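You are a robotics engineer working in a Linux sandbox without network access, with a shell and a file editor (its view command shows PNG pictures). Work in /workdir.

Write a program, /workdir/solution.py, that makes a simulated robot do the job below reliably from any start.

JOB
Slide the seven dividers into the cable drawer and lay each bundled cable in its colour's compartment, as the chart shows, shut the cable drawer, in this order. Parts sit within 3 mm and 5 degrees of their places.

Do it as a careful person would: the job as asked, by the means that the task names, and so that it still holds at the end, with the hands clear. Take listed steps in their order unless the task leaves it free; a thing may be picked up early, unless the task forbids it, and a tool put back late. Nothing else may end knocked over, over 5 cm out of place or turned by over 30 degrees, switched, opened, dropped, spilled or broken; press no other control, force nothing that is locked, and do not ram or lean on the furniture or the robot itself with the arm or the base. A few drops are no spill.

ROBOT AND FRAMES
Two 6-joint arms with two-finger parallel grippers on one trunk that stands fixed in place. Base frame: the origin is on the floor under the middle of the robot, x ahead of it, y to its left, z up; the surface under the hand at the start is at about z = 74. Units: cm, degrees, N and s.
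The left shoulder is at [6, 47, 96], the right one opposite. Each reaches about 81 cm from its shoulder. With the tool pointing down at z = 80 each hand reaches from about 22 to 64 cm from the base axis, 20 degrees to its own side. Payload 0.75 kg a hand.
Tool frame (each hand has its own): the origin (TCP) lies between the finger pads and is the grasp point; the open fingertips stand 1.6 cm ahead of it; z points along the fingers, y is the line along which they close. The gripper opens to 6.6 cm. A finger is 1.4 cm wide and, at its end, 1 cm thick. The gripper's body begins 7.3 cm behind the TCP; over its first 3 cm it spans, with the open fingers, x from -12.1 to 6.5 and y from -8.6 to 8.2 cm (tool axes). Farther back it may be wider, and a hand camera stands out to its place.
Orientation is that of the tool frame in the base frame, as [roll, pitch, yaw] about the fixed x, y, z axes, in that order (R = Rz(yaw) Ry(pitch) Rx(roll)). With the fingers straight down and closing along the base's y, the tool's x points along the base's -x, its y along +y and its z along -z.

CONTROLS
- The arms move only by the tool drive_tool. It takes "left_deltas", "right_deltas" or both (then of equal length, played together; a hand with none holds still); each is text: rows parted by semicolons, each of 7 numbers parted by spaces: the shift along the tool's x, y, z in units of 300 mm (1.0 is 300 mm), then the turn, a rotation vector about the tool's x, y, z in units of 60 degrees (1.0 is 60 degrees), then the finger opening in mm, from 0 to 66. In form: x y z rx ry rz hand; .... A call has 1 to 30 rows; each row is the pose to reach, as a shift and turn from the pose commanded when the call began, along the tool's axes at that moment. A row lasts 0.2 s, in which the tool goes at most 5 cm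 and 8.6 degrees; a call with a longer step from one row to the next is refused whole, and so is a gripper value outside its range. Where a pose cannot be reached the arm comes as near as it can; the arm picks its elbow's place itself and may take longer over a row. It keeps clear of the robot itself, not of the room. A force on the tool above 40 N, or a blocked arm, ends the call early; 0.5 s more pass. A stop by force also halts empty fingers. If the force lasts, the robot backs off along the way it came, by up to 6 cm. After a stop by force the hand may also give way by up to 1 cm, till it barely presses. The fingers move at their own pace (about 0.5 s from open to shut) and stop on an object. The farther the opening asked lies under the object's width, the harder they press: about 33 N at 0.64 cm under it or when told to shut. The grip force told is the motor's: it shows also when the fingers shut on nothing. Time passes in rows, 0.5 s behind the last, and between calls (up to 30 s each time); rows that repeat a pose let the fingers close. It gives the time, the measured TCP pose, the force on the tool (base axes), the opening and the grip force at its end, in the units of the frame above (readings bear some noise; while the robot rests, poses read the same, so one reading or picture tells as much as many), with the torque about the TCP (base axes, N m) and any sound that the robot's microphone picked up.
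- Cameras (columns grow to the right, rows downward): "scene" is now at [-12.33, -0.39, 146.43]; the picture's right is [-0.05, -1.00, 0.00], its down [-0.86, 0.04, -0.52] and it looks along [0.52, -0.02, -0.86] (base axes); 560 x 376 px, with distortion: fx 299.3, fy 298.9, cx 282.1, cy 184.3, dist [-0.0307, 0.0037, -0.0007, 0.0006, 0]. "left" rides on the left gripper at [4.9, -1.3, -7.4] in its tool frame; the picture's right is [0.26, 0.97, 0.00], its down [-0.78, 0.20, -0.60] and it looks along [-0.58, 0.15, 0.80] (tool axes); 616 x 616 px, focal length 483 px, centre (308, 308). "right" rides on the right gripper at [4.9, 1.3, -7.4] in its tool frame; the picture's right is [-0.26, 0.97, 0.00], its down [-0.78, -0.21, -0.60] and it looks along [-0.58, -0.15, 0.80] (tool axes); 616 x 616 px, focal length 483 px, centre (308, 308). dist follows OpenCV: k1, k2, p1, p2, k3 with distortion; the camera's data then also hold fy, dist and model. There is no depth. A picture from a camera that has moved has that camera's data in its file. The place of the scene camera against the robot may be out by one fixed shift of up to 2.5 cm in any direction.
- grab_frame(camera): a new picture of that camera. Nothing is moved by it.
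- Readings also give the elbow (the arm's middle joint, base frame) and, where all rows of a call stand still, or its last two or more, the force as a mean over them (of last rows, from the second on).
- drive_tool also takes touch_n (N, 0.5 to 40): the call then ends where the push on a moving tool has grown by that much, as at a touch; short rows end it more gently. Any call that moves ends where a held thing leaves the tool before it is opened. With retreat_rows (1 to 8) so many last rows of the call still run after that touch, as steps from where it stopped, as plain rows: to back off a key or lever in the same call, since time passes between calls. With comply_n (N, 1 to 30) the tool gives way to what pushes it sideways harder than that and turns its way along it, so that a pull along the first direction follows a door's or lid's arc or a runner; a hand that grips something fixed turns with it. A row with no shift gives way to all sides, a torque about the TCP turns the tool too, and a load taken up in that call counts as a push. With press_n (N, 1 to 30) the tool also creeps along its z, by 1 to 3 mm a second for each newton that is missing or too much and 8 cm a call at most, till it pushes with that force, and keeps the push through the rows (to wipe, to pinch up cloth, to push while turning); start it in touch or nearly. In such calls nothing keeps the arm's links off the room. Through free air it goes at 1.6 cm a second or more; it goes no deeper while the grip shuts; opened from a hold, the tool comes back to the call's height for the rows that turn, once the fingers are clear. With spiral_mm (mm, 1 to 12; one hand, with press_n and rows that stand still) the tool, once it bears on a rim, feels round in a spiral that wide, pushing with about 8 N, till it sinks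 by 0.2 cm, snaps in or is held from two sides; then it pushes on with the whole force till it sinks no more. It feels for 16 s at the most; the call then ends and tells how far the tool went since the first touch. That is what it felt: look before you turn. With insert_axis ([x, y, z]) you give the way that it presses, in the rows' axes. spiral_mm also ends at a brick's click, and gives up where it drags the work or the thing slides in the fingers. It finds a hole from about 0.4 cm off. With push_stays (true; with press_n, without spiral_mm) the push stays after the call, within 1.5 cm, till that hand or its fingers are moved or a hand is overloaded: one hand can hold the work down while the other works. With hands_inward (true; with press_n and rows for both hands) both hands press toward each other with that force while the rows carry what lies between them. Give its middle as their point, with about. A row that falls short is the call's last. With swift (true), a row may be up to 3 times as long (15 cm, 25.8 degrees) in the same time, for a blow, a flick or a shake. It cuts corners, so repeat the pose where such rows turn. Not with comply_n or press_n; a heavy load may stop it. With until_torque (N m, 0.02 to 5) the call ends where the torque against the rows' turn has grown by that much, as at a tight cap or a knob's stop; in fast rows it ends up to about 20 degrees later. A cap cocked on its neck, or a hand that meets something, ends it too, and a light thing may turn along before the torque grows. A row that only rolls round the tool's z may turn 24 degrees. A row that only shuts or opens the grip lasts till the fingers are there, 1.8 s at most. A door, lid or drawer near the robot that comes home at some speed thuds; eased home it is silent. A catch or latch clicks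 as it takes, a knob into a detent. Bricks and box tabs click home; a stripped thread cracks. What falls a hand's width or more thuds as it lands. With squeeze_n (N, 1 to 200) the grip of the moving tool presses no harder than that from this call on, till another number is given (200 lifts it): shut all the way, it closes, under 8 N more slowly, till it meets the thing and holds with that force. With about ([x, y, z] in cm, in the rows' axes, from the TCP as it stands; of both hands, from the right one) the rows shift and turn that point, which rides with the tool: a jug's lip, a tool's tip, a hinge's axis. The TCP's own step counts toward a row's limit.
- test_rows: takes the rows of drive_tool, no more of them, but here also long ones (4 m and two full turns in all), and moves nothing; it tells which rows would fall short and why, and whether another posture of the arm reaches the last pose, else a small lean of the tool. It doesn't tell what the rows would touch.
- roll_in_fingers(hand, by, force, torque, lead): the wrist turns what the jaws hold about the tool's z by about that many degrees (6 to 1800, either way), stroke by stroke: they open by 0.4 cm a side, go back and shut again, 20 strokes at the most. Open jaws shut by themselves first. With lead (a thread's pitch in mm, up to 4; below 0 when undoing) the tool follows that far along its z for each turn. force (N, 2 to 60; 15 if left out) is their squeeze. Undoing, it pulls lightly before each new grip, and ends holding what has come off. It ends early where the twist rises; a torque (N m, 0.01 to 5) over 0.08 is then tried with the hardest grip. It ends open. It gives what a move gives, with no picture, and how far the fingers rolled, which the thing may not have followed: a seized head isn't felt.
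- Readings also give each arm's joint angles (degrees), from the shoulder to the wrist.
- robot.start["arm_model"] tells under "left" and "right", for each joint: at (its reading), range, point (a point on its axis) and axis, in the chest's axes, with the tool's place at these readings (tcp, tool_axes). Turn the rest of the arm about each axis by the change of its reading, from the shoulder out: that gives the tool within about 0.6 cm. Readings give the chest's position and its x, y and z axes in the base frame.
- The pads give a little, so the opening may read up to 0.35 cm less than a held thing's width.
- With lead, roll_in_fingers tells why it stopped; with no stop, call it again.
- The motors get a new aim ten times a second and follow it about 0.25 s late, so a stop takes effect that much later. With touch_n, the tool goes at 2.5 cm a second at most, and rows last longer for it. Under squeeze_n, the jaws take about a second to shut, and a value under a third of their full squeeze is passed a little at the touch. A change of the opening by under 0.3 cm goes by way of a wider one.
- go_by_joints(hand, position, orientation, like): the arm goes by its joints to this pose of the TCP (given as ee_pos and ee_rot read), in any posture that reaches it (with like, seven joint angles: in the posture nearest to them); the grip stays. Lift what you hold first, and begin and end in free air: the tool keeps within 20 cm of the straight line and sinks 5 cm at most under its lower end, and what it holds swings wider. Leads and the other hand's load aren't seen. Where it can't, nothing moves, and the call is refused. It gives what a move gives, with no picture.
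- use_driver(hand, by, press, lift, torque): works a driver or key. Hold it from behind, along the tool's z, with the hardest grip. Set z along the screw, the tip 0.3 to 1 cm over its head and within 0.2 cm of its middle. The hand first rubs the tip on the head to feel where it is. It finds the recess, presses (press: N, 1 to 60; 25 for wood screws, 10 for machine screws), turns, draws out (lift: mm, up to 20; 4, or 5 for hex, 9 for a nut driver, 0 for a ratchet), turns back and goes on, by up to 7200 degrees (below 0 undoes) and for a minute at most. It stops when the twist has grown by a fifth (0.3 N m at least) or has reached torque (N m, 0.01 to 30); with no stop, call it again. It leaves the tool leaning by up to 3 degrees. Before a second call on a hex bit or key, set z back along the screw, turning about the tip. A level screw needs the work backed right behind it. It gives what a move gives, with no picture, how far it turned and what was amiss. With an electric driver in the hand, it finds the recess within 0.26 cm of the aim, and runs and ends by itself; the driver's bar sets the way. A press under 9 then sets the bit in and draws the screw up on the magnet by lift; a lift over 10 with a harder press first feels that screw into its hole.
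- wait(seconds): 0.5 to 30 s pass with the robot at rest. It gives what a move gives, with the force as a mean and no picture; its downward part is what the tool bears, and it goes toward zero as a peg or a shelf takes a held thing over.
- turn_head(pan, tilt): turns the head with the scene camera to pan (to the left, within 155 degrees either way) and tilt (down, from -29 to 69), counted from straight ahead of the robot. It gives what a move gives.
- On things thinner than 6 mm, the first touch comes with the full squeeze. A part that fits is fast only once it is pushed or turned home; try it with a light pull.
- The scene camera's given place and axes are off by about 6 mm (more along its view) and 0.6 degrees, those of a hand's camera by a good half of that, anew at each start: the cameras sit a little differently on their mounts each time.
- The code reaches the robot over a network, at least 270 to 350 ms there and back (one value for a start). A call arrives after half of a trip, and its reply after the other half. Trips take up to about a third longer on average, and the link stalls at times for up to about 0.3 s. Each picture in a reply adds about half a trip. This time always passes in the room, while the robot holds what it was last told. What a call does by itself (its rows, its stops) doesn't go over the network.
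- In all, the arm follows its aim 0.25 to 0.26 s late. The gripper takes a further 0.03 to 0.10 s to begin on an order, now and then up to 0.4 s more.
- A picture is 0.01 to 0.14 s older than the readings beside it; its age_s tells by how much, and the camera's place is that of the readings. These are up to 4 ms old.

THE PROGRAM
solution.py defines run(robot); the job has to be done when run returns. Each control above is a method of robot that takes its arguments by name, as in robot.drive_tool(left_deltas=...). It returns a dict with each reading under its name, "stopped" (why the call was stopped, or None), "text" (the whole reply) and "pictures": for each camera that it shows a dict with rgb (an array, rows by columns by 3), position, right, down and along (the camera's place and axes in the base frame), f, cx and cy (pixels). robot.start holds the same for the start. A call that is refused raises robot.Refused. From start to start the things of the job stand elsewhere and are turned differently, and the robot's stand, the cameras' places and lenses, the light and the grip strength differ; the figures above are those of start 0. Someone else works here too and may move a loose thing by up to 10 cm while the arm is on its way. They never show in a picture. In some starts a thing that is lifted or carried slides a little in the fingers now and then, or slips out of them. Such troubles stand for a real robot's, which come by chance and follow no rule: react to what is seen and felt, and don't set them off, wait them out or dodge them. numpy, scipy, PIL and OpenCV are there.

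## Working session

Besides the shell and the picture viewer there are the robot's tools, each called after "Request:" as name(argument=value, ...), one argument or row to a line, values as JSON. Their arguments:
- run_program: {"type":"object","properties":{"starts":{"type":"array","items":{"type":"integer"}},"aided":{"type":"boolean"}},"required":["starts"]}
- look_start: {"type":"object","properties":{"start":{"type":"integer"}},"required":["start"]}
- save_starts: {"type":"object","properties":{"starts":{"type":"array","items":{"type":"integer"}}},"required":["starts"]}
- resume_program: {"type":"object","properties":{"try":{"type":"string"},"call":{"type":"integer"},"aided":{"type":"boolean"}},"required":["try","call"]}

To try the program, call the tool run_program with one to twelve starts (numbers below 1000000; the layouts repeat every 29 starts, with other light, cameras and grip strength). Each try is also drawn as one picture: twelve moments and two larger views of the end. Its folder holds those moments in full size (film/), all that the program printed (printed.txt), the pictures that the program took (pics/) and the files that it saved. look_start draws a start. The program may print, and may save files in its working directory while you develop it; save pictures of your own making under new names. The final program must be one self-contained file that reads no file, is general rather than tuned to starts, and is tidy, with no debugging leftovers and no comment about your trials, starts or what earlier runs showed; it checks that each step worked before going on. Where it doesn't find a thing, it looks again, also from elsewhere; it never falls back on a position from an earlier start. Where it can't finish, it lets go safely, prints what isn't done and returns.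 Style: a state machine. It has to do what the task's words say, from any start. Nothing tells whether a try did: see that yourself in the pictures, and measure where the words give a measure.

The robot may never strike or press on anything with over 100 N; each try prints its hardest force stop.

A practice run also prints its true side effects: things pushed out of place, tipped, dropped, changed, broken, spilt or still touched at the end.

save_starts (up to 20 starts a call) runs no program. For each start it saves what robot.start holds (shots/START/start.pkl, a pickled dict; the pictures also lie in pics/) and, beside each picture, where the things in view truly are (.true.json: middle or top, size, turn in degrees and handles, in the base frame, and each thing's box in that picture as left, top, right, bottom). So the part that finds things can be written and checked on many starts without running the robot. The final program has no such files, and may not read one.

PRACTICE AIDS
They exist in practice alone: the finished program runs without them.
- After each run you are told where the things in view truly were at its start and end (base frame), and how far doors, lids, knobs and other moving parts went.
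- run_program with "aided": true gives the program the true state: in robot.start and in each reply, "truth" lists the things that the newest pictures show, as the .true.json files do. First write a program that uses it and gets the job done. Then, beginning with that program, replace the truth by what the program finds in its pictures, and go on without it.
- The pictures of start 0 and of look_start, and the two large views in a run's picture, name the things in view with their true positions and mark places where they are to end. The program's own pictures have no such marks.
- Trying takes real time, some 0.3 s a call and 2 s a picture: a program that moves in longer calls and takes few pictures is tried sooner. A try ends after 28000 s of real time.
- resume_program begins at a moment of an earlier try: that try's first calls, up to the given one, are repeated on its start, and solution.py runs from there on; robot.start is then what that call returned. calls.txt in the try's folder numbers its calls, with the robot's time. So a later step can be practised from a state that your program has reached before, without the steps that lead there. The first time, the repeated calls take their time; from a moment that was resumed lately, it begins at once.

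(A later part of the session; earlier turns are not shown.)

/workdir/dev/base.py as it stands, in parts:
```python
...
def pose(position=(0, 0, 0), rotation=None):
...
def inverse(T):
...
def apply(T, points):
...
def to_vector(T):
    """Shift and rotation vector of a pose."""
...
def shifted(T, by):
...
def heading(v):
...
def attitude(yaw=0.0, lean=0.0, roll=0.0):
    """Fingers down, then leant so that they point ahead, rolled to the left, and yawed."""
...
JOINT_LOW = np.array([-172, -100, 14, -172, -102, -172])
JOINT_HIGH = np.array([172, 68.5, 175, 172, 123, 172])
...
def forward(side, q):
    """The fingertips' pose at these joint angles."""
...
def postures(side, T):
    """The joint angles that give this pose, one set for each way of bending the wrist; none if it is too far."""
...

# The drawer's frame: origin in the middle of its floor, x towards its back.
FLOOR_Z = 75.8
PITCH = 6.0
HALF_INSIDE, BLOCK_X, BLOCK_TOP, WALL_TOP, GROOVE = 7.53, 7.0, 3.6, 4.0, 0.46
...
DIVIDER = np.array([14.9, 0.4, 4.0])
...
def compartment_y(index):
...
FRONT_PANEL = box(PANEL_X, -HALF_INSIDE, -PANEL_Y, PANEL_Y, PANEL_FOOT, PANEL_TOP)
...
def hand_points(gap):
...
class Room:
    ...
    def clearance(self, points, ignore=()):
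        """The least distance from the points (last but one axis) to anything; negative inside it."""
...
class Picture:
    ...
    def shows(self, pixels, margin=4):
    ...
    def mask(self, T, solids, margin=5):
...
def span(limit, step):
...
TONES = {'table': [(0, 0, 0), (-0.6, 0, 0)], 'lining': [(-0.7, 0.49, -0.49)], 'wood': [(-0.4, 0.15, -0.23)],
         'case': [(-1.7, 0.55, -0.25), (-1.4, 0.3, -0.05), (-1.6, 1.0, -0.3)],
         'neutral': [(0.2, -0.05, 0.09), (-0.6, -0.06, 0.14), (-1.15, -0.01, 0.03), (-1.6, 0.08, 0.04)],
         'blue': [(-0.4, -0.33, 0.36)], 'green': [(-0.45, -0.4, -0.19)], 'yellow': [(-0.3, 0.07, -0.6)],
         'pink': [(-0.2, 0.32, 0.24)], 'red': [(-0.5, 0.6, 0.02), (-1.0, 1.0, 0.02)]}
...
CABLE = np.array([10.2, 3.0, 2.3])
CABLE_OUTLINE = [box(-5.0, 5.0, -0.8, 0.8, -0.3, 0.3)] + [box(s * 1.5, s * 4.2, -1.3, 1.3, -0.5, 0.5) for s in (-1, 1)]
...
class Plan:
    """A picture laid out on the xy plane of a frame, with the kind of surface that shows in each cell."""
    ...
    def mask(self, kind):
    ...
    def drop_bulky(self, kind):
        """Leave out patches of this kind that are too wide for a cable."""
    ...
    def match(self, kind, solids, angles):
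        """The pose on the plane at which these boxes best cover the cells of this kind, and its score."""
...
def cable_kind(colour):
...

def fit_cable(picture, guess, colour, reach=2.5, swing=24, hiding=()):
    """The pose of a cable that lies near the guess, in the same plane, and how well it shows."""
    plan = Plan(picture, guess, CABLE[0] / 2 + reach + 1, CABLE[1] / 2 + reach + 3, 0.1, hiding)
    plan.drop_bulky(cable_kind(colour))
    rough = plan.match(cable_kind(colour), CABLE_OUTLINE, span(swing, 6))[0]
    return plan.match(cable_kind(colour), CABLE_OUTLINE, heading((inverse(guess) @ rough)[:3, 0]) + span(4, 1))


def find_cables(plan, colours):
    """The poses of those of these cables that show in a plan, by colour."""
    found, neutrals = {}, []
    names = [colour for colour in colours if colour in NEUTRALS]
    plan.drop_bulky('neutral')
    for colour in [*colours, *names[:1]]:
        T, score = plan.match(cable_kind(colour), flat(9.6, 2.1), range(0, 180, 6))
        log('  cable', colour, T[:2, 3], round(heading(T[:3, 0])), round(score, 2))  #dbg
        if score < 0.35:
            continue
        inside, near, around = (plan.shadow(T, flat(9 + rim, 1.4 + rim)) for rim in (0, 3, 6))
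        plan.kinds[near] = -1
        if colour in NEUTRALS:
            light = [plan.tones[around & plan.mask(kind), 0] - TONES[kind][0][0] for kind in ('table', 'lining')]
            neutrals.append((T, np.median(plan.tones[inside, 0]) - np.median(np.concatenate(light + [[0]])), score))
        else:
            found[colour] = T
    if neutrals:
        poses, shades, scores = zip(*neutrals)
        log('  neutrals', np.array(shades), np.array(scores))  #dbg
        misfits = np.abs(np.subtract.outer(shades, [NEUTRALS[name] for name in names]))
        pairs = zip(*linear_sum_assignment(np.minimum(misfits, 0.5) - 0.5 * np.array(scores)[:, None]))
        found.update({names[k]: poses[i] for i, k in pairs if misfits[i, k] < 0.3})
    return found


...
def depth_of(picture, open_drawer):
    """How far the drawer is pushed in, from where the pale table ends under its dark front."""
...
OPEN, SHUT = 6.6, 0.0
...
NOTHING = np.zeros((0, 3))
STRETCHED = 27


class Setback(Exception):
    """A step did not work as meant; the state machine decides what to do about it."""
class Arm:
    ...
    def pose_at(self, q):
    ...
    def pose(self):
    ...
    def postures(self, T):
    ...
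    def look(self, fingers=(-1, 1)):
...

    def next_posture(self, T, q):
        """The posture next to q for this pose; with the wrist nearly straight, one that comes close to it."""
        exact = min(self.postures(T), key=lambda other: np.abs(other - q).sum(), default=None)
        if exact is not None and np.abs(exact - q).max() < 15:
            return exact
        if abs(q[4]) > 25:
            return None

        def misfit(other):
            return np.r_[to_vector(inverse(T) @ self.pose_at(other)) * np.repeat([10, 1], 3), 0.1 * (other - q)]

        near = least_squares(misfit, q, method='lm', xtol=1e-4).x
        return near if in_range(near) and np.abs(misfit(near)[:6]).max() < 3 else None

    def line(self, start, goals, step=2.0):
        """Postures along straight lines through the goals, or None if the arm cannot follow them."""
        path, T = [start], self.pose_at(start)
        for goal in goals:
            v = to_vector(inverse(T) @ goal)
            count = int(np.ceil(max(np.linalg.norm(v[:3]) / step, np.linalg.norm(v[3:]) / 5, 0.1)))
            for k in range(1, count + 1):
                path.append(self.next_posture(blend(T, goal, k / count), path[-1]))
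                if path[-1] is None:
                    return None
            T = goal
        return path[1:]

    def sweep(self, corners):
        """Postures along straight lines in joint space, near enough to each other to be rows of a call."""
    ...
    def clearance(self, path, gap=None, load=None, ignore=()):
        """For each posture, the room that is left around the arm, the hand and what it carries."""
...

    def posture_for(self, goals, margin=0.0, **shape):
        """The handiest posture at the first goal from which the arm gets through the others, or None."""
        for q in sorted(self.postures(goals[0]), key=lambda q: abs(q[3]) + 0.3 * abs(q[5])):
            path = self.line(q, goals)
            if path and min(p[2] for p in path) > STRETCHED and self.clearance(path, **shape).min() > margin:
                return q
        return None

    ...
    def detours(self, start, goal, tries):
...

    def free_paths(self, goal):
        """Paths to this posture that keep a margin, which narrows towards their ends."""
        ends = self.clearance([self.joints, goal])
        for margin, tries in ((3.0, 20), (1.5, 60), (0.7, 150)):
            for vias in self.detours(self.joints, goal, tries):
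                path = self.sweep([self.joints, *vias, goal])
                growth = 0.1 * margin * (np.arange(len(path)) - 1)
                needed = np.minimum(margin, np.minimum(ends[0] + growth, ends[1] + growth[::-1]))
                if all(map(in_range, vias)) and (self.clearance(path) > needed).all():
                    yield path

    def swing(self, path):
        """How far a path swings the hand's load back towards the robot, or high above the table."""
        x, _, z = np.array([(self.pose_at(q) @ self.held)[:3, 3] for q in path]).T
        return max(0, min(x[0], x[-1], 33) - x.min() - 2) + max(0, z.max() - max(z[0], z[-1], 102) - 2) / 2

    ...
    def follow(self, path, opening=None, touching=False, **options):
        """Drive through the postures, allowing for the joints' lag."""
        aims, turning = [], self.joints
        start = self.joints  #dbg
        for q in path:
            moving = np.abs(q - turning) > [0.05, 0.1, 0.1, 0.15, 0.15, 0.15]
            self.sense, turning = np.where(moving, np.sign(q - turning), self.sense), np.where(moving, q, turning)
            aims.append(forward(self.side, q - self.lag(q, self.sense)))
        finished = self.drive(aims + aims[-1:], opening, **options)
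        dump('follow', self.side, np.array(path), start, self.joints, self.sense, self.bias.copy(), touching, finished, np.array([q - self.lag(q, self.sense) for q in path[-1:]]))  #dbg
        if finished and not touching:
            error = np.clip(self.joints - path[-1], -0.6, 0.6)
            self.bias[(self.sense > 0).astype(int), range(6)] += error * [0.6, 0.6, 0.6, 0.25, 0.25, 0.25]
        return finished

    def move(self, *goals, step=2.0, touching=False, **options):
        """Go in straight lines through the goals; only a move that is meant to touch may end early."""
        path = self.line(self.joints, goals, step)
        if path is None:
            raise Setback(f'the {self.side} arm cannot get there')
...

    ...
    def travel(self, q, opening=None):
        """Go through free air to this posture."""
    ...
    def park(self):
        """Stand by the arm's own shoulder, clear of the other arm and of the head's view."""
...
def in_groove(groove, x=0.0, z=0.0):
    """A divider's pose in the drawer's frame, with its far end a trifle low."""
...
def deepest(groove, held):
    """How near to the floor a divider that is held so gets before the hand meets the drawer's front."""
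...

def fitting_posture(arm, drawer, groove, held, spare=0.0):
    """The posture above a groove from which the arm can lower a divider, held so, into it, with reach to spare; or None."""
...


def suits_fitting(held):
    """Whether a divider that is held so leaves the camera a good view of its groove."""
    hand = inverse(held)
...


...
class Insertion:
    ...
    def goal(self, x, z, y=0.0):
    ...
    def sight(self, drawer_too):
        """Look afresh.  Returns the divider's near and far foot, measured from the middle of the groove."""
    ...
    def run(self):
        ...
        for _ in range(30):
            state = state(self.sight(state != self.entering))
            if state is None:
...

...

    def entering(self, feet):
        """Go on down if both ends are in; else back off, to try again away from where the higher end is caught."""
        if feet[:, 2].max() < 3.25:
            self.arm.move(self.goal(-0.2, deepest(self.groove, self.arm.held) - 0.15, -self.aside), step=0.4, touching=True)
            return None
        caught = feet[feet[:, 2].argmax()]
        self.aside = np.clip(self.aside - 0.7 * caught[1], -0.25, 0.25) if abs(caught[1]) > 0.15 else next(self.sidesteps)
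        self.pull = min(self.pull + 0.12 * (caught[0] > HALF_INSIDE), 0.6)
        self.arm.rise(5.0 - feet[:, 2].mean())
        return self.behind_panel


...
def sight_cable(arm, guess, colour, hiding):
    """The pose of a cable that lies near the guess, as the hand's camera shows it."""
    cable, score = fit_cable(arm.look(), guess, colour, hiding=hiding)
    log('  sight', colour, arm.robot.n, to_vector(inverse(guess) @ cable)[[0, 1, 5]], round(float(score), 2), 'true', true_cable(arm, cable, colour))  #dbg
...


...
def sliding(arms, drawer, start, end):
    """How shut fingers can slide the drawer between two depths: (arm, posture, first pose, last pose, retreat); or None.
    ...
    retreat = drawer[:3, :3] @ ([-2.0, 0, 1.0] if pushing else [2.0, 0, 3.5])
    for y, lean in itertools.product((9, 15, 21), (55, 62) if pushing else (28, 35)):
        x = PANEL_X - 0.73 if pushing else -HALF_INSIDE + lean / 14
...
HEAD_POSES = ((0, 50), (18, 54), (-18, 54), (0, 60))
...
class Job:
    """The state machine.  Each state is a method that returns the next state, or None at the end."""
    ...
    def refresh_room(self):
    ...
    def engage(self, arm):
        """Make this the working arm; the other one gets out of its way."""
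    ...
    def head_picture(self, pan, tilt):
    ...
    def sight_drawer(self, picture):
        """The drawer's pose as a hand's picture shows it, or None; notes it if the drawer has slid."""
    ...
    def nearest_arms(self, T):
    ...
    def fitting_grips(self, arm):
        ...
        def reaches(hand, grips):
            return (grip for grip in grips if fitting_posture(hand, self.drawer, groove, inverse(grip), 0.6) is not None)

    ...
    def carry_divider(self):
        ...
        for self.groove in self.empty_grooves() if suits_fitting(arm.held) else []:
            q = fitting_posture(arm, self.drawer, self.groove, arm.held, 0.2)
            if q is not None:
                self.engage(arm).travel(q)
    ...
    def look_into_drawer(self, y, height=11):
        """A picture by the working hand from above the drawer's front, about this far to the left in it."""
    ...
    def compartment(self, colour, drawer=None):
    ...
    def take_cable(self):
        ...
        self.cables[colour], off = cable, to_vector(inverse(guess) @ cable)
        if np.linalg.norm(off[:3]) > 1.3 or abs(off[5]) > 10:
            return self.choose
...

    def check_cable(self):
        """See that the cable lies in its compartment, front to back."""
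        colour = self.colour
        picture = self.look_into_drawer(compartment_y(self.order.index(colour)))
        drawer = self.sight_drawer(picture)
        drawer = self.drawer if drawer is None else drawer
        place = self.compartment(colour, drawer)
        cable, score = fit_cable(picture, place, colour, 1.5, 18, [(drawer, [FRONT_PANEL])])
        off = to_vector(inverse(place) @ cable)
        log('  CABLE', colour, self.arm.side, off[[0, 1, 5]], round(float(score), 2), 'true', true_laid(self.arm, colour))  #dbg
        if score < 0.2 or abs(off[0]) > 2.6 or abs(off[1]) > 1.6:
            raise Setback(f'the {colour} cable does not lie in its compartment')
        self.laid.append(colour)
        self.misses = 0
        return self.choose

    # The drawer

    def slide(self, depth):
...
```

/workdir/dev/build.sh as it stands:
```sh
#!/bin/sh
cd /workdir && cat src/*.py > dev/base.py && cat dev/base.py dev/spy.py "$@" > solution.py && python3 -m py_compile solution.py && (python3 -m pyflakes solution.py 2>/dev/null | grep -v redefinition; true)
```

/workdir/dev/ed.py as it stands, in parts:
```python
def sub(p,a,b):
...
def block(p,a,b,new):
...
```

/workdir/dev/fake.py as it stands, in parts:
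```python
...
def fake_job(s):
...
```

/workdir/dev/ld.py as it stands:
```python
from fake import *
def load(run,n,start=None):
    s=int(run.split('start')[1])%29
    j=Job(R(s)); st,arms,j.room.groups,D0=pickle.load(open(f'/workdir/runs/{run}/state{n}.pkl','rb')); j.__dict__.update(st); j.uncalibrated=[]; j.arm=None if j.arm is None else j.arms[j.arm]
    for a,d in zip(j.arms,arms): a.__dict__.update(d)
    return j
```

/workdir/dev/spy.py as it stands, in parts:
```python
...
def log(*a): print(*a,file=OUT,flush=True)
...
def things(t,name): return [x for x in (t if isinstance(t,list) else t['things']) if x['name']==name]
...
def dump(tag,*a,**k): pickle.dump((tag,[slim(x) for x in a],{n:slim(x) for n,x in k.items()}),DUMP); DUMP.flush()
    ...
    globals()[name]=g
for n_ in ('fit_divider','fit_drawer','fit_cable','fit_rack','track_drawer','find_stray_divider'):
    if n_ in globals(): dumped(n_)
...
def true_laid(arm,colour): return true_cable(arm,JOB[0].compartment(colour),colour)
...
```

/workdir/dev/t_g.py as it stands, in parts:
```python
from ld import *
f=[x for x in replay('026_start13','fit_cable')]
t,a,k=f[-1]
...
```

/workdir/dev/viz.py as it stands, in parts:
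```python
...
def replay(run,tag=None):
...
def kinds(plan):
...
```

View /workdir/dev/v.png

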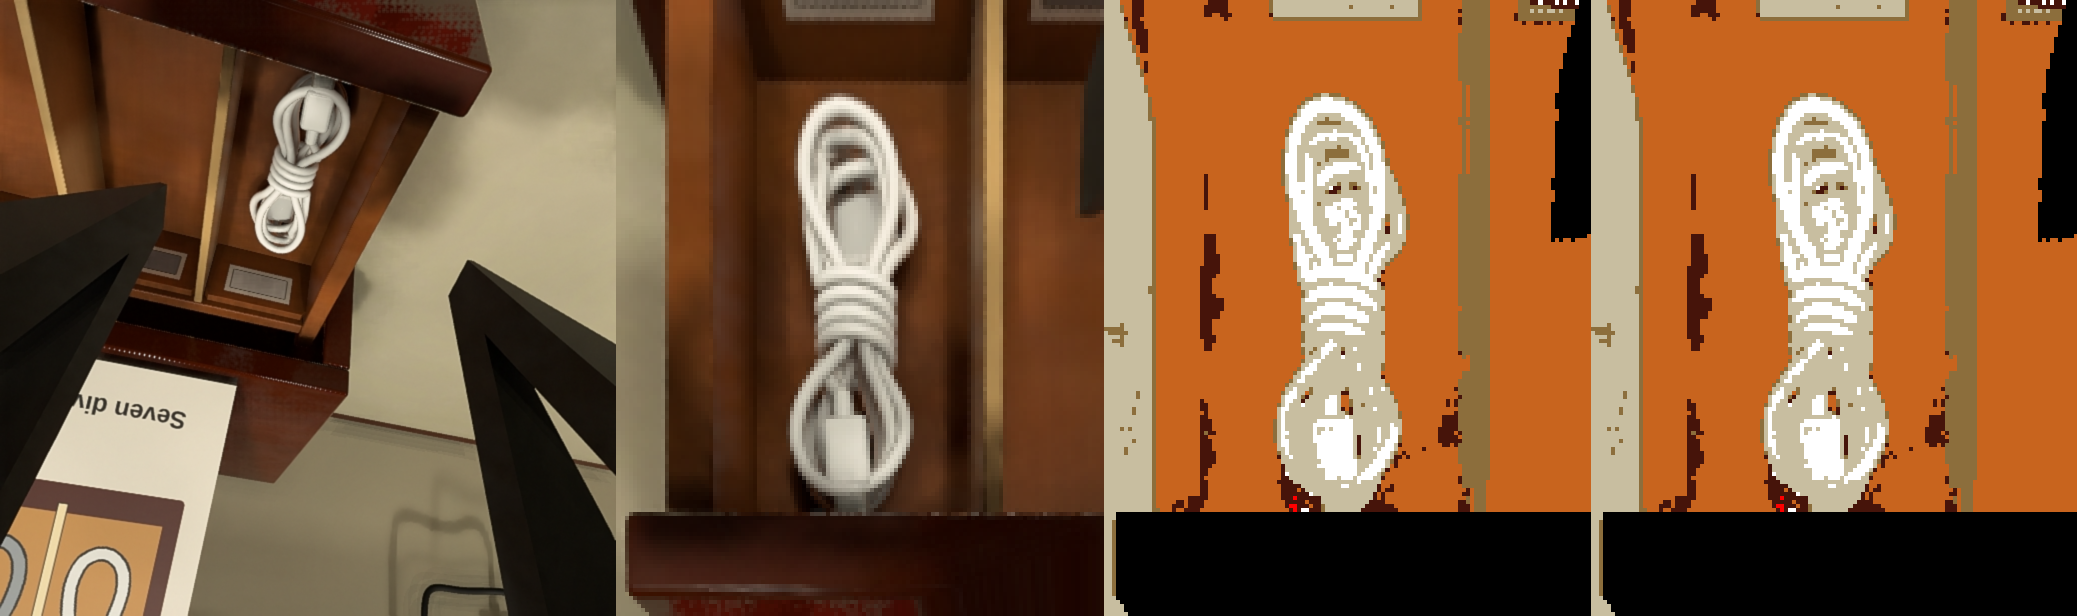

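```bash
cd /workdir && cat > dev/t_chk.py <<'E'
from ld import *
import os,collections
def new(picture,guess,colour,hiding):
    plan = Plan(picture, guess, CABLE[0] / 2 + 2.5, PITCH/2+1.5, 0.1, hiding)
    kind=cable_kind(colour)
    if kind=='neutral': plan.kinds[plan.mask('table')]=list(TONES).index('neutral')
    rough = plan.match(kind, CABLE_OUTLINE, span(18, 6))[0]
    return plan.match(kind, CABLE_OUTLINE, heading((inverse(guess) @ rough)[:3, 0]) + span(4, 1))
R_=collections.defaultdict(list)
for run in sorted(os.listdir('../runs')):
    if int(run[:3])<18 or not os.path.exists(f'../runs/{run}/dump.pkl'): continue
    try:
        for t,a,k in replay(run,'fit_cable'):
            if len(a)>3 and a[3]==1.5:
                o=fit_cable(*a)[1]; T,n=new(a[0],a[1],a[2],a[5]); v=to_vector(inverse(a[1])@T)
                R_[a[2]].append((round(float(o),2),round(float(n),2)))
                if n<.35: print(run,a[0].file[-14:],a[2],o,n,v[[0,1,5]])
    except Exception as e: print(run,repr(e)[:60])
for c,v in R_.items(): print(c,sorted(v))
E
cd dev && python3 t_chk.py
```

```text
021_start5 s/361_left.png white 0.2200572 0.32342052 [ 7.6  0.1 22. ]
white [(0.09, 0.76), (0.22, 0.32), (0.51, 0.86), (0.52, 0.85), (0.7, 0.81), (0.76, 0.8), (0.76, 0.81)]
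black [(0.37, 0.41), (0.47, 0.5), (0.48, 0.52), (0.6, 0.61)]
blue [(0.46, 0.46), (0.55, 0.55), (0.57, 0.57), (0.64, 0.64), (0.64, 0.64)]
green [(0.7, 0.7), (0.7, 0.7), (0.76, 0.76)]
grey [(0.53, 0.6), (0.77, 0.79), (0.82, 0.83)]
pink [(0.44, 0.44), (0.66, 0.66)]
red [(0.6, 0.6), (0.6, 0.6), (0.66, 0.66)]
yellow [(0.7, 0.7), (0.71, 0.71)]
```

```bash
cd /workdir && cat dev/ed.py && python3 - <<'E'
import sys; sys.path.insert(0,'dev')
from ed import *
# bias clamp
sub('g_arm',"STRETCHED = 27\n","STRETCHED = 27\nMOST_BIAS = np.array([0.6, 1.8, 1.3, 0.8, 0.8, 0.8])\n")
sub('g_arm',"""error * [0.6, 0.6, 0.6, 0.25, 0.25, 0.25]
""","""error * [0.6, 0.6, 0.6, 0.25, 0.25, 0.25]
            self.bias = np.clip(self.bias, -MOST_BIAS, MOST_BIAS)
""")
# nearest posture
block('g_arm',"    def next_posture(","    def line(",'''    def next_posture(self, T, q, leeway):
        """The posture next to q for this pose; given leeway, or with the wrist nearly straight, one that comes close."""
        exact = min(self.postures(T), key=lambda other: np.abs(other - q).sum(), default=None)
        if exact is not None and np.abs(exact - q).max() < 15:
            return exact
        if abs(q[4]) > 25 and not leeway:
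            return None

        def misfit(other):
            return np.r_[to_vector(inverse(T) @ self.pose_at(other)) * np.repeat([10, 1], 3), 0.1 * (other - q)]

        near = least_squares(misfit, np.clip(q, JOINT_LOW, JOINT_HIGH), bounds=(JOINT_LOW, JOINT_HIGH), xtol=1e-4).x
        return near if np.abs(misfit(near)[:6]).max() < 3 + leeway else None

''')
sub('g_arm',"def line(self, start, goals, step=2.0):","def line(self, start, goals, step=2.0, leeway=0):")
sub('g_arm',"k / count), path[-1]))","k / count), path[-1], leeway))")
sub('g_arm',"path = self.line(self.joints, goals, step)\n","path = self.line(self.joints, goals, step, leeway=4)\n")
sub('g_arm',"def posture_for(self, goals, margin=0.0, **shape):","def posture_for(self, goals, margin=0.0, elbow=STRETCHED, **shape):")
sub('g_arm',"for p in path) > STRETCHED and","for p in path) > elbow and")
block('g_arm',"    def free_paths(","    def swing(",'''    def keeps_clear(self, path, margin, slope):
        """Whether a path keeps this margin, which narrows with this slope to the room that there is at its ends."""
        steps = np.diff([forward(self.side, q)[:3, 3] for q in path], axis=0)
        gone, room = np.r_[0, np.linalg.norm(steps, axis=1).cumsum()], self.clearance(path)
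        narrowed = np.minimum(room[0] + slope * gone, room[-1] + slope * (gone[-1] - gone)) - 0.25
        return (room > np.minimum(margin, narrowed)).all()

    def free_paths(self, goal):
        """Paths to this posture, those with the widest margin first."""
        for margin, slope, tries in ((3.0, 0.4, 20), (1.8, 0.2, 60), (0.7, 0.03, 150)):
            for vias in self.detours(self.joints, goal, tries):
                rows = np.array([self.joints, *self.sweep([self.joints, *vias, goal])])
                finer = np.r_[np.linspace(rows[:-1], rows[1:], 3, endpoint=False, axis=1).reshape(-1, 6), [goal]]
                if all(map(in_range, vias)) and all(self.keeps_clear(path, margin, slope) for path in (rows, finer)):
                    log('    route', margin, len(vias), len(rows), self.clearance(rows[[0, -1]])) if margin < 3 else None  #dbg
                    yield list(rows[1:])

''')
block('h_dividers',"def fitting_posture(","def suits_fitting(",'''def fitting_posture(arm, drawer, groove, held, elbow):
    """The posture above a groove from which the arm, its elbow bent this much, can lower a divider into it; or None."""
    places = ((-1.2, 7.2), (0.2, 6.1), (0, deepest(groove, held)))
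    goals = [drawer @ in_groove(groove, x, z) @ inverse(held) for x, z in places]
    return arm.posture_for(goals, -0.3, elbow, gap=DIVIDER[1], load=NOTHING, ignore=('dividers',))


''')
sub('j_job',"inverse(grip), 0.6) is not None","inverse(grip), 42) is not None")
sub('j_job',"arm.held, 0.2)\n","arm.held, 40 - 3 * self.tries)\n")
E
grep -n "fitting_posture" src/*.py dev/x_*.py
```

```text
def sub(p,a,b):
    p='/workdir/src/'+p+'.py'; s=open(p).read(); assert s.count(a)>=1,(p,a); open(p,'w').write(s.replace(a,b))
def block(p,a,b,new):
    p='/workdir/src/'+p+'.py'; s=open(p).read(); i=s.index(a); j=len(s) if b is None else s.index(b,i); open(p,'w').write(s[:i]+new+s[j:])
src/h_dividers.py:56:def fitting_posture(arm, drawer, groove, held, elbow):
src/j_job.py:210:            return (grip for grip in grips if fitting_posture(hand, self.drawer, groove, inverse(grip), 42) is not None)
src/j_job.py:331:            q = fitting_posture(arm, self.drawer, self.groove, arm.held, 40 - 3 * self.tries)
dev/x_drop.py:11:        q=next((q for g in self.empty_grooves() for q in [fitting_posture(arm,self.drawer,g,arm.held)] if q is not None),None)
dev/x_dropdata.py:8:            q=next((q for g in range(7) for q in [fitting_posture(arm,self.drawer,g,arm.held)] if q is not None),None)
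dev/x_ins.py:26:        plans[k]=next(((a,g) for a in (R,L) for g in FITTING_GRIPS if fitting_posture(a,D,k,inverse(g)) is not None),None)
dev/x_ins.py:41:        a.travel(fitting_posture(a,D,k,a.held)); ins=Insertion(a,D,k,COLOURS,filled); ins.run()
```

```bash
cd /workdir && python3 - <<'E'
import sys; sys.path.insert(0,'dev')
from ed import *
block('f_z_colour',"def fit_cable(","def find_cables(",'''def match_cable(plan, colour, swing):
    rough = plan.match(cable_kind(colour), CABLE_OUTLINE, span(swing, 6))[0]
    return plan.match(cable_kind(colour), CABLE_OUTLINE, heading((inverse(plan.frame) @ rough)[:3, 0]) + span(4, 1))


def fit_cable(picture, guess, colour, hiding):
    """The pose of a cable that lies on the table near the guess, and how well it shows."""
    plan = Plan(picture, guess, CABLE[0] / 2 + 3.5, CABLE[1] / 2 + 5.5, 0.1, hiding)
    plan.drop_bulky(cable_kind(colour))
    return match_cable(plan, colour, 24)


def fit_laid_cable(picture, place, colour, hiding):
    """The same in a compartment, whose lining may give a pale cable the table's tone."""
    plan = Plan(picture, place, CABLE[0] / 2 + 2.5, PITCH / 2 + 1.5, 0.1, hiding)
    plan.kinds[plan.mask('table')] = list(TONES).index('neutral')
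    return match_cable(plan, colour, 18)


''')
sub('i_cables',"fit_cable(arm.look(), guess, colour, hiding=hiding)","fit_cable(arm.look(), guess, colour, hiding)")
sub('h_dividers',"self.sight(state != self.entering))","self.sight(state in (self.above_panel, self.behind_panel)))")
sub('h_dividers','''    def entering(self, feet):
        """Go on down if both''','''    def entering(self, feet):
        """Go a little deeper if it is not plain whether the higher end is in."""
        if not 3.25 <= feet[:, 2].max() < 3.55:
            return self.entered(feet)
        self.arm.move(self.goal(-self.pull, 1.7), step=0.25, touching=True)
        return self.entered

    def entered(self, feet):
        """Go on down if both''')
block('j_job',"    def check_cable(","    # The drawer\n",'''    def check_cable(self):
        """See, from one side or another, that the cable lies in its compartment, front to back."""
        colour = self.colour
        for offset, height in ((0, 11), (3, 14), (-3, 14)):
            picture = self.look_into_drawer(compartment_y(self.order.index(colour)) + offset, height)
            drawer = self.sight_drawer(picture)
            drawer = self.drawer if drawer is None else drawer
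            place = self.compartment(colour, drawer)
            cable, score = fit_laid_cable(picture, place, colour, [(drawer, [FRONT_PANEL])])
            off = to_vector(inverse(place) @ cable)
            log('  CABLE', colour, self.arm.side, off[[0, 1, 5]], round(float(score), 2), 'true', true_laid(self.arm, colour))  #dbg
            if score > 0.2 and abs(off[0]) < 2.6 and abs(off[1]) < 1.6:
                self.laid.append(colour)
                self.misses = 0
                return self.choose
        raise Setback(f'the {colour} cable does not lie in its compartment')

''')
sub('j_job',"if np.linalg.norm(off[:3]) > 1.3 or abs(off[5]) > 10:","if np.linalg.norm(off[:3]) > 1.3 or abs(off[5]) > 10 or not arm.postures(cable @ grip):")
E
sed -i "s/'fit_cable','fit_rack'/'fit_cable','fit_laid_cable','fit_rack'/" dev/spy.py
cat > dev/x_slide.py <<'E'
def true_depth(arm):
    arm.look(); d=things(arm.robot.truth or [],'cable drawer')
    return None if not d else round(d[0]['centre'][0]-arm.robot.D0[0],2)
def slide(self, depth, mode):
    plan = sliding(self.nearest_arms(self.drawer), self.open_drawer, self.depth, depth)
    arm, q, start, end, retreat = plan
    sense = np.sign(depth - self.depth)
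    onward = sense * self.open_drawer[:3, 0]
    self.engage(arm).travel(q, SHUT)
    arm.move(start, step=1.0)
    log('SLIDE',self.depth,depth,mode,arm.side,arm.joints,arm.force)
    if abs(depth - self.depth) > 2:
        arm.move(shifted(end, -1.5 * onward), step=0.8, touching=True)
    log('  at',(arm.pose - end)[:3, 3] @ onward, arm.force,true_depth(arm))
    if mode==0:
        for beyond in np.arange(0,2.6,.5):
            arm.move(shifted(end, beyond * onward), step=0.2, touching=True)
            log('  felt', beyond, (arm.pose - end)[:3, 3] @ onward, arm.force,true_depth(arm))
            if arm.stopped: break
    elif mode==1:
        arm.move(shifted(end, 3 * onward), step=0.15, touching=True, touch_n=10)
        log('  touched', (arm.pose - end)[:3, 3] @ onward, arm.force,true_depth(arm),arm.stopped)
    else:
        arm.move(end, step=0.3, touching=True)
        log('  at',(arm.pose - end)[:3, 3] @ onward, arm.force,true_depth(arm))
    arm.move(shifted(arm.pose, retreat * [0.5, 0.5, 0]), shifted(arm.pose, retreat), step=1.0, touching=True)
    log('  after',true_depth(arm))
    self.depth=depth; self.refresh_room()
def choose(self):
    self.refresh_room()
    for depth,mode in ((8,2),(0,1),(8,2),(0,0),(17,1 if self.open_drawer[1,3]>0 else 0)):
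        slide(self,depth,mode)
    self.arm.park(); log('seen',depth_of(self.head_picture(*HEAD_POSES[0]), self.open_drawer))
Job.choose=choose
MOST_SETBACKS=1
E
dev/build.sh dev/x_slide.py
```

```text
(no output)
```

Request:
run_program(
  starts=[9,24],
  aided=true,
)

```text
start 9: the program ran to its end; ended at 86 s after 37 calls; force stops 0; side effects: none; picture: runs/027_start9/film.png
truly, at the start (base frame, cm): divider middle [38.9, -31.1, 76.6], turned -98.0 degrees; divider middle [38.5, -34.2, 76.6], turned -98.0 degrees; divider middle [38.1, -37.3, 76.6], turned -98.0 degrees; divider middle [37.7, -40.3, 76.6], turned -98.0 degrees; divider middle [37.3, -43.4, 76.6], turned -98.0 degrees; divider middle [36.9, -46.5, 76.6], turned -98.0 degrees; divider middle [36.5, -49.6, 76.6], turned -98.0 degrees; bundled cable middle [30.0, -1.3, 75.1], turned 162.0 degrees; bundled cable middle [33.4, -24.2, 75.1], turned -172.0 degrees; bundled cable middle [52.1, 30.2, 75.1], turned 50.0 degrees; bundled cable middle [35.9, -14.2, 75.1], turned 105.0 degrees; bundled cable middle [28.8, 12.5, 75.1], turned -69.0 degrees; bundled cable middle [40.5, 14.3, 75.1], turned 165.0 degrees; bundled cable middle [39.9, -2.0, 75.1], turned -71.0 degrees; bundled cable middle [31.9, 43.9, 75.1], turned -37.0 degrees; cable drawer middle [53.4, -6.5, 77.1], slid to 17.0 (shut 0.0, open 17.0)
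truly, at the end (base frame, cm): divider middle [38.9, -31.1, 76.6], turned -98.0 degrees; divider middle [38.5, -34.2, 76.6], turned -98.0 degrees; divider middle [38.1, -37.3, 76.6], turned -98.0 degrees; divider middle [37.7, -40.3, 76.6], turned -98.0 degrees; divider middle [37.3, -43.4, 76.6], turned -98.0 degrees; divider middle [36.9, -46.5, 76.6], turned -98.0 degrees; divider middle [36.5, -49.6, 76.6], turned -98.0 degrees; bundled cable middle [30.0, -1.3, 75.1], turned 162.0 degrees; bundled cable middle [33.4, -24.2, 75.1], turned -172.0 degrees; bundled cable middle [52.1, 30.2, 75.1], turned 50.0 degrees; bundled cable middle [35.9, -14.2, 75.1], turned 105.0 degrees; bundled cable middle [28.8, 12.5, 75.1], turned -69.0 degrees; bundled cable middle [40.5, 14.3, 75.1], turned 165.0 degrees; bundled cable middle [39.9, -2.0, 75.1], turned -71.0 degrees; bundled cable middle [31.9, 43.9, 75.1], turned -37.0 degrees; cable drawer middle [61.1, -6.5, 77.1], slid to 9.24 (shut 0.0, open 17.0)
truly, parts that move: cable drawer slides from 0 (shut) to 170 (open) mm: 170 at the start, 92.4 to 170 on the way, 92.4 at the end
 "solution.py", line 2282, in dev_run
    try: job.run()
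         ~~~~~~~^^
  File "solution.py", line 1617, in run
    state = state()
  File "solution.py", line 2315, in choose
    slide(self,depth,mode)
    ~~~~~^^^^^^^^^^^^^^^^^
  File "solution.py", line 2289, in slide
    arm, q, start, end, retreat = plan
    ^^^^^^^^^^^^^^^^^^^^^^^^^^^
TypeError: cannot unpack non-iterable NoneType object

start 24: the program ran to its end; ended at 93 s after 38 calls; force stops 0; side effects: none; picture: runs/027_start24/film.png
truly, at the start (base frame, cm): divider middle [40.5, -14.4, 76.6], turned -74.0 degrees; divider middle [41.4, -17.4, 76.6], turned -74.0 degrees; divider middle [42.2, -20.4, 76.6], turned -74.0 degrees; divider middle [43.1, -23.3, 76.6], turned -74.0 degrees; divider middle [44.0, -26.3, 76.6], turned -74.0 degrees; divider middle [44.9, -29.3, 76.6], turned -74.0 degrees; divider middle [45.7, -32.2, 76.6], turned -74.0 degrees; bundled cable middle [39.4, 10.4, 75.1], turned -170.0 degrees; bundled cable middle [38.5, -5.7, 75.1], turned -173.0 degrees; bundled cable middle [43.6, 34.3, 75.1], turned 25.0 degrees; bundled cable middle [39.7, 0.6, 75.1], turned 176.0 degrees; bundled cable middle [37.5, 21.5, 75.1], turned 19.0 degrees; bundled cable middle [55.2, 41.5, 75.1], turned -139.0 degrees; bundled cable middle [49.5, -5.0, 75.1], turned -87.0 degrees; bundled cable middle [47.8, 19.4, 75.1], turned -88.0 degrees; cable drawer middle [58.4, 8.5, 77.1], slid to 17.0 (shut 0.0, open 17.0)
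truly, at the end (base frame, cm): divider middle [40.5, -14.4, 76.6], turned -74.0 degrees; divider middle [41.4, -17.4, 76.6], turned -74.0 degrees; divider middle [42.2, -20.4, 76.6], turned -74.0 degrees; divider middle [43.1, -23.3, 76.6], turned -74.0 degrees; divider middle [44.0, -26.3, 76.6], turned -74.0 degrees; divider middle [44.9, -29.3, 76.6], turned -74.0 degrees; divider middle [45.7, -32.2, 76.6], turned -74.0 degrees; bundled cable middle [39.4, 10.4, 75.1], turned -170.0 degrees; bundled cable middle [38.5, -5.7, 75.1], turned -173.0 degrees; bundled cable middle [43.6, 34.3, 75.1], turned 25.0 degrees; bundled cable middle [39.7, 0.6, 75.1], turned 176.0 degrees; bundled cable middle [37.5, 21.5, 75.1], turned 19.0 degrees; bundled cable middle [55.2, 41.5, 75.1], turned -139.0 degrees; bundled cable middle [49.5, -5.0, 75.1], turned -87.0 degrees; bundled cable middle [47.8, 19.4, 75.1], turned -88.0 degrees; cable drawer middle [65.7, 8.5, 77.1], slid to 9.62 (shut 0.0, open 17.0)
truly, parts that move: cable drawer slides from 0 (shut) to 170 (open) mm: 170 at the start, 96.2 to 170 on the way, 96.2 at the end
 "solution.py", line 2282, in dev_run
    try: job.run()
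         ~~~~~~~^^
  File "solution.py", line 1617, in run
    state = state()
  File "solution.py", line 2315, in choose
    slide(self,depth,mode)
    ~~~~~^^^^^^^^^^^^^^^^^
  File "solution.py", line 2289, in slide
    arm, q, start, end, retreat = plan
    ^^^^^^^^^^^^^^^^^^^^^^^^^^^
TypeError: cannot unpack non-iterable NoneType object
```

```bash
cd /workdir && cat runs/027_start9/log.txt | grep -A4 SLIDE | cut -c1-150; cat runs/027_start24/log.txt | grep -A4 SLIDE | cut -c1-150; cat > dev/t_g.py <<'E'
from ld import *
for s in (9,24,4,1,11):
    j=fake_job(s); j.filled=list(range(7)); j.slots=[]
    for d in (6,7,8,9,10):
        j.depth=d; j.refresh_room(); D=j.open_drawer
        p=sliding(j.nearest_arms(D),D,d,0); 
        out=[]
        for lean in (28,35,42,48):
            arm=j.nearest_arms(D)[0]; x=-HALF_INSIDE+lean/14; first=D@pose([x+d,arm.sign*9,3.8],attitude(0,lean)); T=shifted(first,[2,0,0])
            H=apply(T,hand_points(0)); only=lambda n:[m for m in j.room.groups if m!=n]
            out.append((lean,bool(arm.postures(T)),round(float(j.room.clearance(H,only('cabinet'))),1),round(float(j.room.clearance(apply(first,hand_points(0)),only('drawer'))),1)))
        print(s,d,p and (p[0].side,p[3][:3,3]-D[:3,3]),out)
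E
cd dev && python3 t_g.py
```

```text
SLIDE 0.0 8 2 right [ 57.56  32.94 115.06  84.62 -45.2  -37.12] [-4.  -6.2  4.4]
  at -1.8094028041889638 [-9.6 -7.7  5.8] 6.1
  at -0.2244400527616684 [-8.3 -4.3  4.8] 7.7
  after 7.7
Traceback (most recent call last):
SLIDE 0.0 8 2 left [-49.1   34.31 112.63 -80.36 -41.45  40.3 ] [-3.8  6.9  3.9]
  at -2.1194752166828206 [-11.3   7.    5.9] 6.0
  at -0.7439613072510958 [-11.8   6.5   5.5] 7.3
  after 7.3
Traceback (most recent call last):
9 6 ('right', array([-5.53, -9.  ,  3.8 ])) [(28, True, 0.3, 0.0), (35, True, 1.5, 0.1), (42, True, 2.8, 0.1), (48, True, 3.7, -0.1)]
9 7 ('right', array([-5.03, -9.  ,  3.8 ])) [(28, True, -0.7, 0.0), (35, True, 0.5, 0.1), (42, True, 1.8, 0.1), (48, True, 2.7, -0.1)]
9 8 None [(28, True, -1.7, 0.0), (35, True, -0.5, 0.1), (42, True, 0.8, 0.1), (48, True, 1.7, -0.1)]
9 9 None [(28, True, -2.7, 0.0), (35, True, -1.5, 0.1), (42, True, -0.2, 0.1), (48, True, 0.7, -0.1)]
9 10 None [(28, True, -3.7, 0.0), (35, True, -2.5, 0.1), (42, True, -1.2, 0.1), (48, True, -0.3, -0.1)]
24 6 ('left', array([-5.53,  9.  ,  3.8 ])) [(28, True, 0.3, 0.0), (35, True, 1.5, 0.1), (42, True, 2.8, 0.1), (48, True, 3.7, -0.1)]
24 7 ('left', array([-5.03,  9.  ,  3.8 ])) [(28, True, -0.7, 0.0), (35, True, 0.5, 0.1), (42, True, 1.8, 0.1), (48, True, 2.7, -0.1)]
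24 8 None [(28, True, -1.7, 0.0), (35, True, -0.5, 0.1), (42, True, 0.8, 0.1), (48, True, 1.7, -0.1)]
24 9 None [(28, True, -2.7, 0.0), (35, True, -1.5, 0.1), (42, True, -0.2, 0.1), (48, True, 0.7, -0.1)]
24 10 None [(28, True, -3.7, 0.0), (35, True, -2.5, 0.1), (42, True, -1.2, 0.1), (48, True, -0.3, -0.1)]
4 6 ('right', array([-5.53, -9.  ,  3.8 ])) [(28, True, 0.3, 0.0), (35, True, 1.5, 0.1), (42, True, 2.8, 0.1), (48, True, 3.7, -0.1)]
4 7 ('right', array([-5.03, -9.  ,  3.8 ])) [(28, True, -0.7, 0.0), (35, True, 0.5, 0.1), (42, True, 1.8, 0.1), (48, True, 2.7, -0.1)]
4 8 None [(28, True, -1.7, 0.0), (35, True, -0.5, 0.1), (42, True, 0.8, 0.1), (48, True, 1.7, -0.1)]
4 9 None [(28, True, -2.7, 0.0), (35, True, -1.5, 0.1), (42, True, -0.2, 0.1), (48, True, 0.7, -0.1)]
4 10 None [(28, True, -3.7, 0.0), (35, True, -2.5, 0.1), (42, True, -1.2, 0.1), (48, True, -0.3, -0.1)]
1 6 ('right', array([-5.53, -9.  ,  3.8 ])) [(28, True, 0.3, 0.0), (35, True, 1.5, 0.1), (42, True, 2.8, 0.1), (48, True, 3.7, -0.1)]
1 7 ('right', array([-5.03, -9.  ,  3.8 ])) [(28, True, -0.7, 0.0), (35, True, 0.5, 0.1), (42, True, 1.8, 0.1), (48, True, 2.7, -0.1)]
1 8 None [(28, True, -1.7, 0.0), (35, True, -0.5, 0.1), (42, True, 0.8, 0.1), (48, True, 1.7, -0.1)]
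1 9 None [(28, True, -2.7, 0.0), (35, True, -1.5, 0.1), (42, True, -0.2, 0.1), (48, True, 0.7, -0.1)]
1 10 None [(28, True, -3.7, 0.0), (35, True, -2.5, 0.1), (42, True, -1.2, 0.1), (48, True, -0.3, -0.1)]
11 6 ('left', array([-5.53,  9.  ,  3.8 ])) [(28, True, 0.3, 0.0), (35, True, 1.5, 0.1), (42, True, 2.8, 0.1), (48, True, 3.7, -0.1)]
11 7 ('left', array([-5.03,  9.  ,  3.8 ])) [(28, True, -0.7, 0.0), (35, True, 0.5, 0.1), (42, True, 1.8, 0.1), (48, True, 2.7, -0.1)]
11 8 None [(28, True, -1.7, 0.0), (35, True, -0.5, 0.1), (42, True, 0.8, 0.1), (48, True, 1.7, -0.1)]
11 9 None [(28, True, -2.7, 0.0), (35, True, -1.5, 0.1), (42, True, -0.2, 0.1), (48, True, 0.7, -0.1)]
11 10 None [(28, True, -3.7, 0.0), (35, True, -2.5, 0.1), (42, True, -1.2, 0.1), (48, True, -0.3, -0.1)]
```

```bash
cd /workdir && python3 - <<'E'
import sys; sys.path.insert(0,'dev')
from ed import *
sub('i_cables',"else (28, 35)):","else (28, 35, 42, 48)):")
E
sed -i "s/log('  felt', beyond, (arm.pose - end)\[:3, 3\] @ onward,/log('  felt', beyond, (arm.pose - end)[:3, 3],/; s/log('  touched', (arm.pose - end)\[:3, 3\] @ onward,/log('  touched', (arm.pose - end)[:3, 3],/" dev/x_slide.py; dev/build.sh dev/x_slide.py
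```

```text
(no output)
```

Request:
run_program(
  starts=[9,24],
  aided=true,
)

```text
start 9: the program ran to its end; ended at 210 s after 91 calls; force stops 1, the hardest at 40 N; side effects: none; picture: runs/028_start9/film.png
truly, at the start (base frame, cm): divider middle [38.9, -31.1, 76.6], turned -98.0 degrees; divider middle [38.5, -34.2, 76.6], turned -98.0 degrees; divider middle [38.1, -37.3, 76.6], turned -98.0 degrees; divider middle [37.7, -40.3, 76.6], turned -98.0 degrees; divider middle [37.3, -43.4, 76.6], turned -98.0 degrees; divider middle [36.9, -46.5, 76.6], turned -98.0 degrees; divider middle [36.5, -49.6, 76.6], turned -98.0 degrees; bundled cable middle [30.0, -1.3, 75.1], turned 162.0 degrees; bundled cable middle [33.4, -24.2, 75.1], turned -172.0 degrees; bundled cable middle [52.1, 30.2, 75.1], turned 50.0 degrees; bundled cable middle [35.9, -14.2, 75.1], turned 105.0 degrees; bundled cable middle [28.8, 12.5, 75.1], turned -69.0 degrees; bundled cable middle [40.5, 14.3, 75.1], turned 165.0 degrees; bundled cable middle [39.9, -2.0, 75.1], turned -71.0 degrees; bundled cable middle [31.9, 43.9, 75.1], turned -37.0 degrees; cable drawer middle [53.4, -6.5, 77.1], slid to 17.0 (shut 0.0, open 17.0)
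truly, at the end (base frame, cm): divider middle [38.9, -31.1, 76.6], turned -98.0 degrees; divider middle [38.5, -34.2, 76.6], turned -98.0 degrees; divider middle [38.1, -37.3, 76.6], turned -98.0 degrees; divider middle [37.7, -40.3, 76.6], turned -98.0 degrees; divider middle [37.3, -43.4, 76.6], turned -98.0 degrees; divider middle [36.9, -46.5, 76.6], turned -98.0 degrees; divider middle [36.5, -49.6, 76.6], turned -98.0 degrees; bundled cable middle [30.0, -1.3, 75.1], turned 162.0 degrees; bundled cable middle [33.4, -24.2, 75.1], turned -172.0 degrees; bundled cable middle [52.1, 30.2, 75.1], turned 50.0 degrees; bundled cable middle [35.9, -14.2, 75.1], turned 105.0 degrees; bundled cable middle [28.8, 12.5, 75.1], turned -69.0 degrees; bundled cable middle [40.5, 14.3, 75.1], turned 165.0 degrees; bundled cable middle [39.9, -2.0, 75.1], turned -71.0 degrees; bundled cable middle [31.9, 43.9, 75.1], turned -37.0 degrees; cable drawer middle [70.4, -6.5, 77.1], slid to -0.0 (shut 0.0, open 17.0)
truly, parts that move: cable drawer slides from 0 (shut) to 170 (open) mm: 170 at the start, -0 to 170 on the way, -0 at the end
Not done: the divider of groove 1, the divider of groove 2, the divider of groove 3, the divider of groove 4, the divider of groove 5, the divider of groove 6, the divider of groove 7, the white cable, the grey cable, the black cable, the blue cable, the green cable, the yellow cable, the pink cable, the red cable, shutting the drawer

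start 24: the program ran to its end; ended at 204 s after 84 calls; force stops 0; side effects: none; picture: runs/028_start24/film.png
truly, at the start (base frame, cm): divider middle [40.5, -14.4, 76.6], turned -74.0 degrees; divider middle [41.4, -17.4, 76.6], turned -74.0 degrees; divider middle [42.2, -20.4, 76.6], turned -74.0 degrees; divider middle [43.1, -23.3, 76.6], turned -74.0 degrees; divider middle [44.0, -26.3, 76.6], turned -74.0 degrees; divider middle [44.9, -29.3, 76.6], turned -74.0 degrees; divider middle [45.7, -32.2, 76.6], turned -74.0 degrees; bundled cable middle [39.4, 10.4, 75.1], turned -170.0 degrees; bundled cable middle [38.5, -5.7, 75.1], turned -173.0 degrees; bundled cable middle [43.6, 34.3, 75.1], turned 25.0 degrees; bundled cable middle [39.7, 0.6, 75.1], turned 176.0 degrees; bundled cable middle [37.5, 21.5, 75.1], turned 19.0 degrees; bundled cable middle [55.2, 41.5, 75.1], turned -139.0 degrees; bundled cable middle [49.5, -5.0, 75.1], turned -87.0 degrees; bundled cable middle [47.8, 19.4, 75.1], turned -88.0 degrees; cable drawer middle [58.4, 8.5, 77.1], slid to 17.0 (shut 0.0, open 17.0)
truly, at the end (base frame, cm): divider middle [40.5, -14.4, 76.6], turned -74.0 degrees; divider middle [41.4, -17.4, 76.6], turned -74.0 degrees; divider middle [42.2, -20.4, 76.6], turned -74.0 degrees; divider middle [43.1, -23.3, 76.6], turned -74.0 degrees; divider middle [44.0, -26.3, 76.6], turned -74.0 degrees; divider middle [44.9, -29.3, 76.6], turned -74.0 degrees; divider middle [45.7, -32.2, 76.6], turned -74.0 degrees; bundled cable middle [39.4, 10.4, 75.1], turned -170.0 degrees; bundled cable middle [38.5, -5.7, 75.1], turned -173.0 degrees; bundled cable middle [43.6, 34.3, 75.1], turned 25.0 degrees; bundled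 cable middle [39.7, 0.6, 75.1], turned 176.0 degrees; bundled cable middle [37.5, 21.5, 75.1], turned 19.0 degrees; bundled cable middle [55.2, 41.5, 75.1], turned -139.0 degrees; bundled cable middle [49.5, -5.0, 75.1], turned -87.0 degrees; bundled cable middle [47.8, 19.4, 75.1], turned -88.0 degrees; cable drawer middle [75.4, 8.5, 77.1], slid to -0.0 (shut 0.0, open 17.0)
truly, parts that move: cable drawer slides from 0 (shut) to 170 (open) mm: 170 at the start, -0 to 170 on the way, -0 at the end
Not done: the divider of groove 1, the divider of groove 2, the divider of groove 3, the divider of groove 4, the divider of groove 5, the divider of groove 6, the divider of groove 7, the white cable, the grey cable, the black cable, the blue cable, the green cable, the yellow cable, the pink cable, the red cable, shutting the drawer
```

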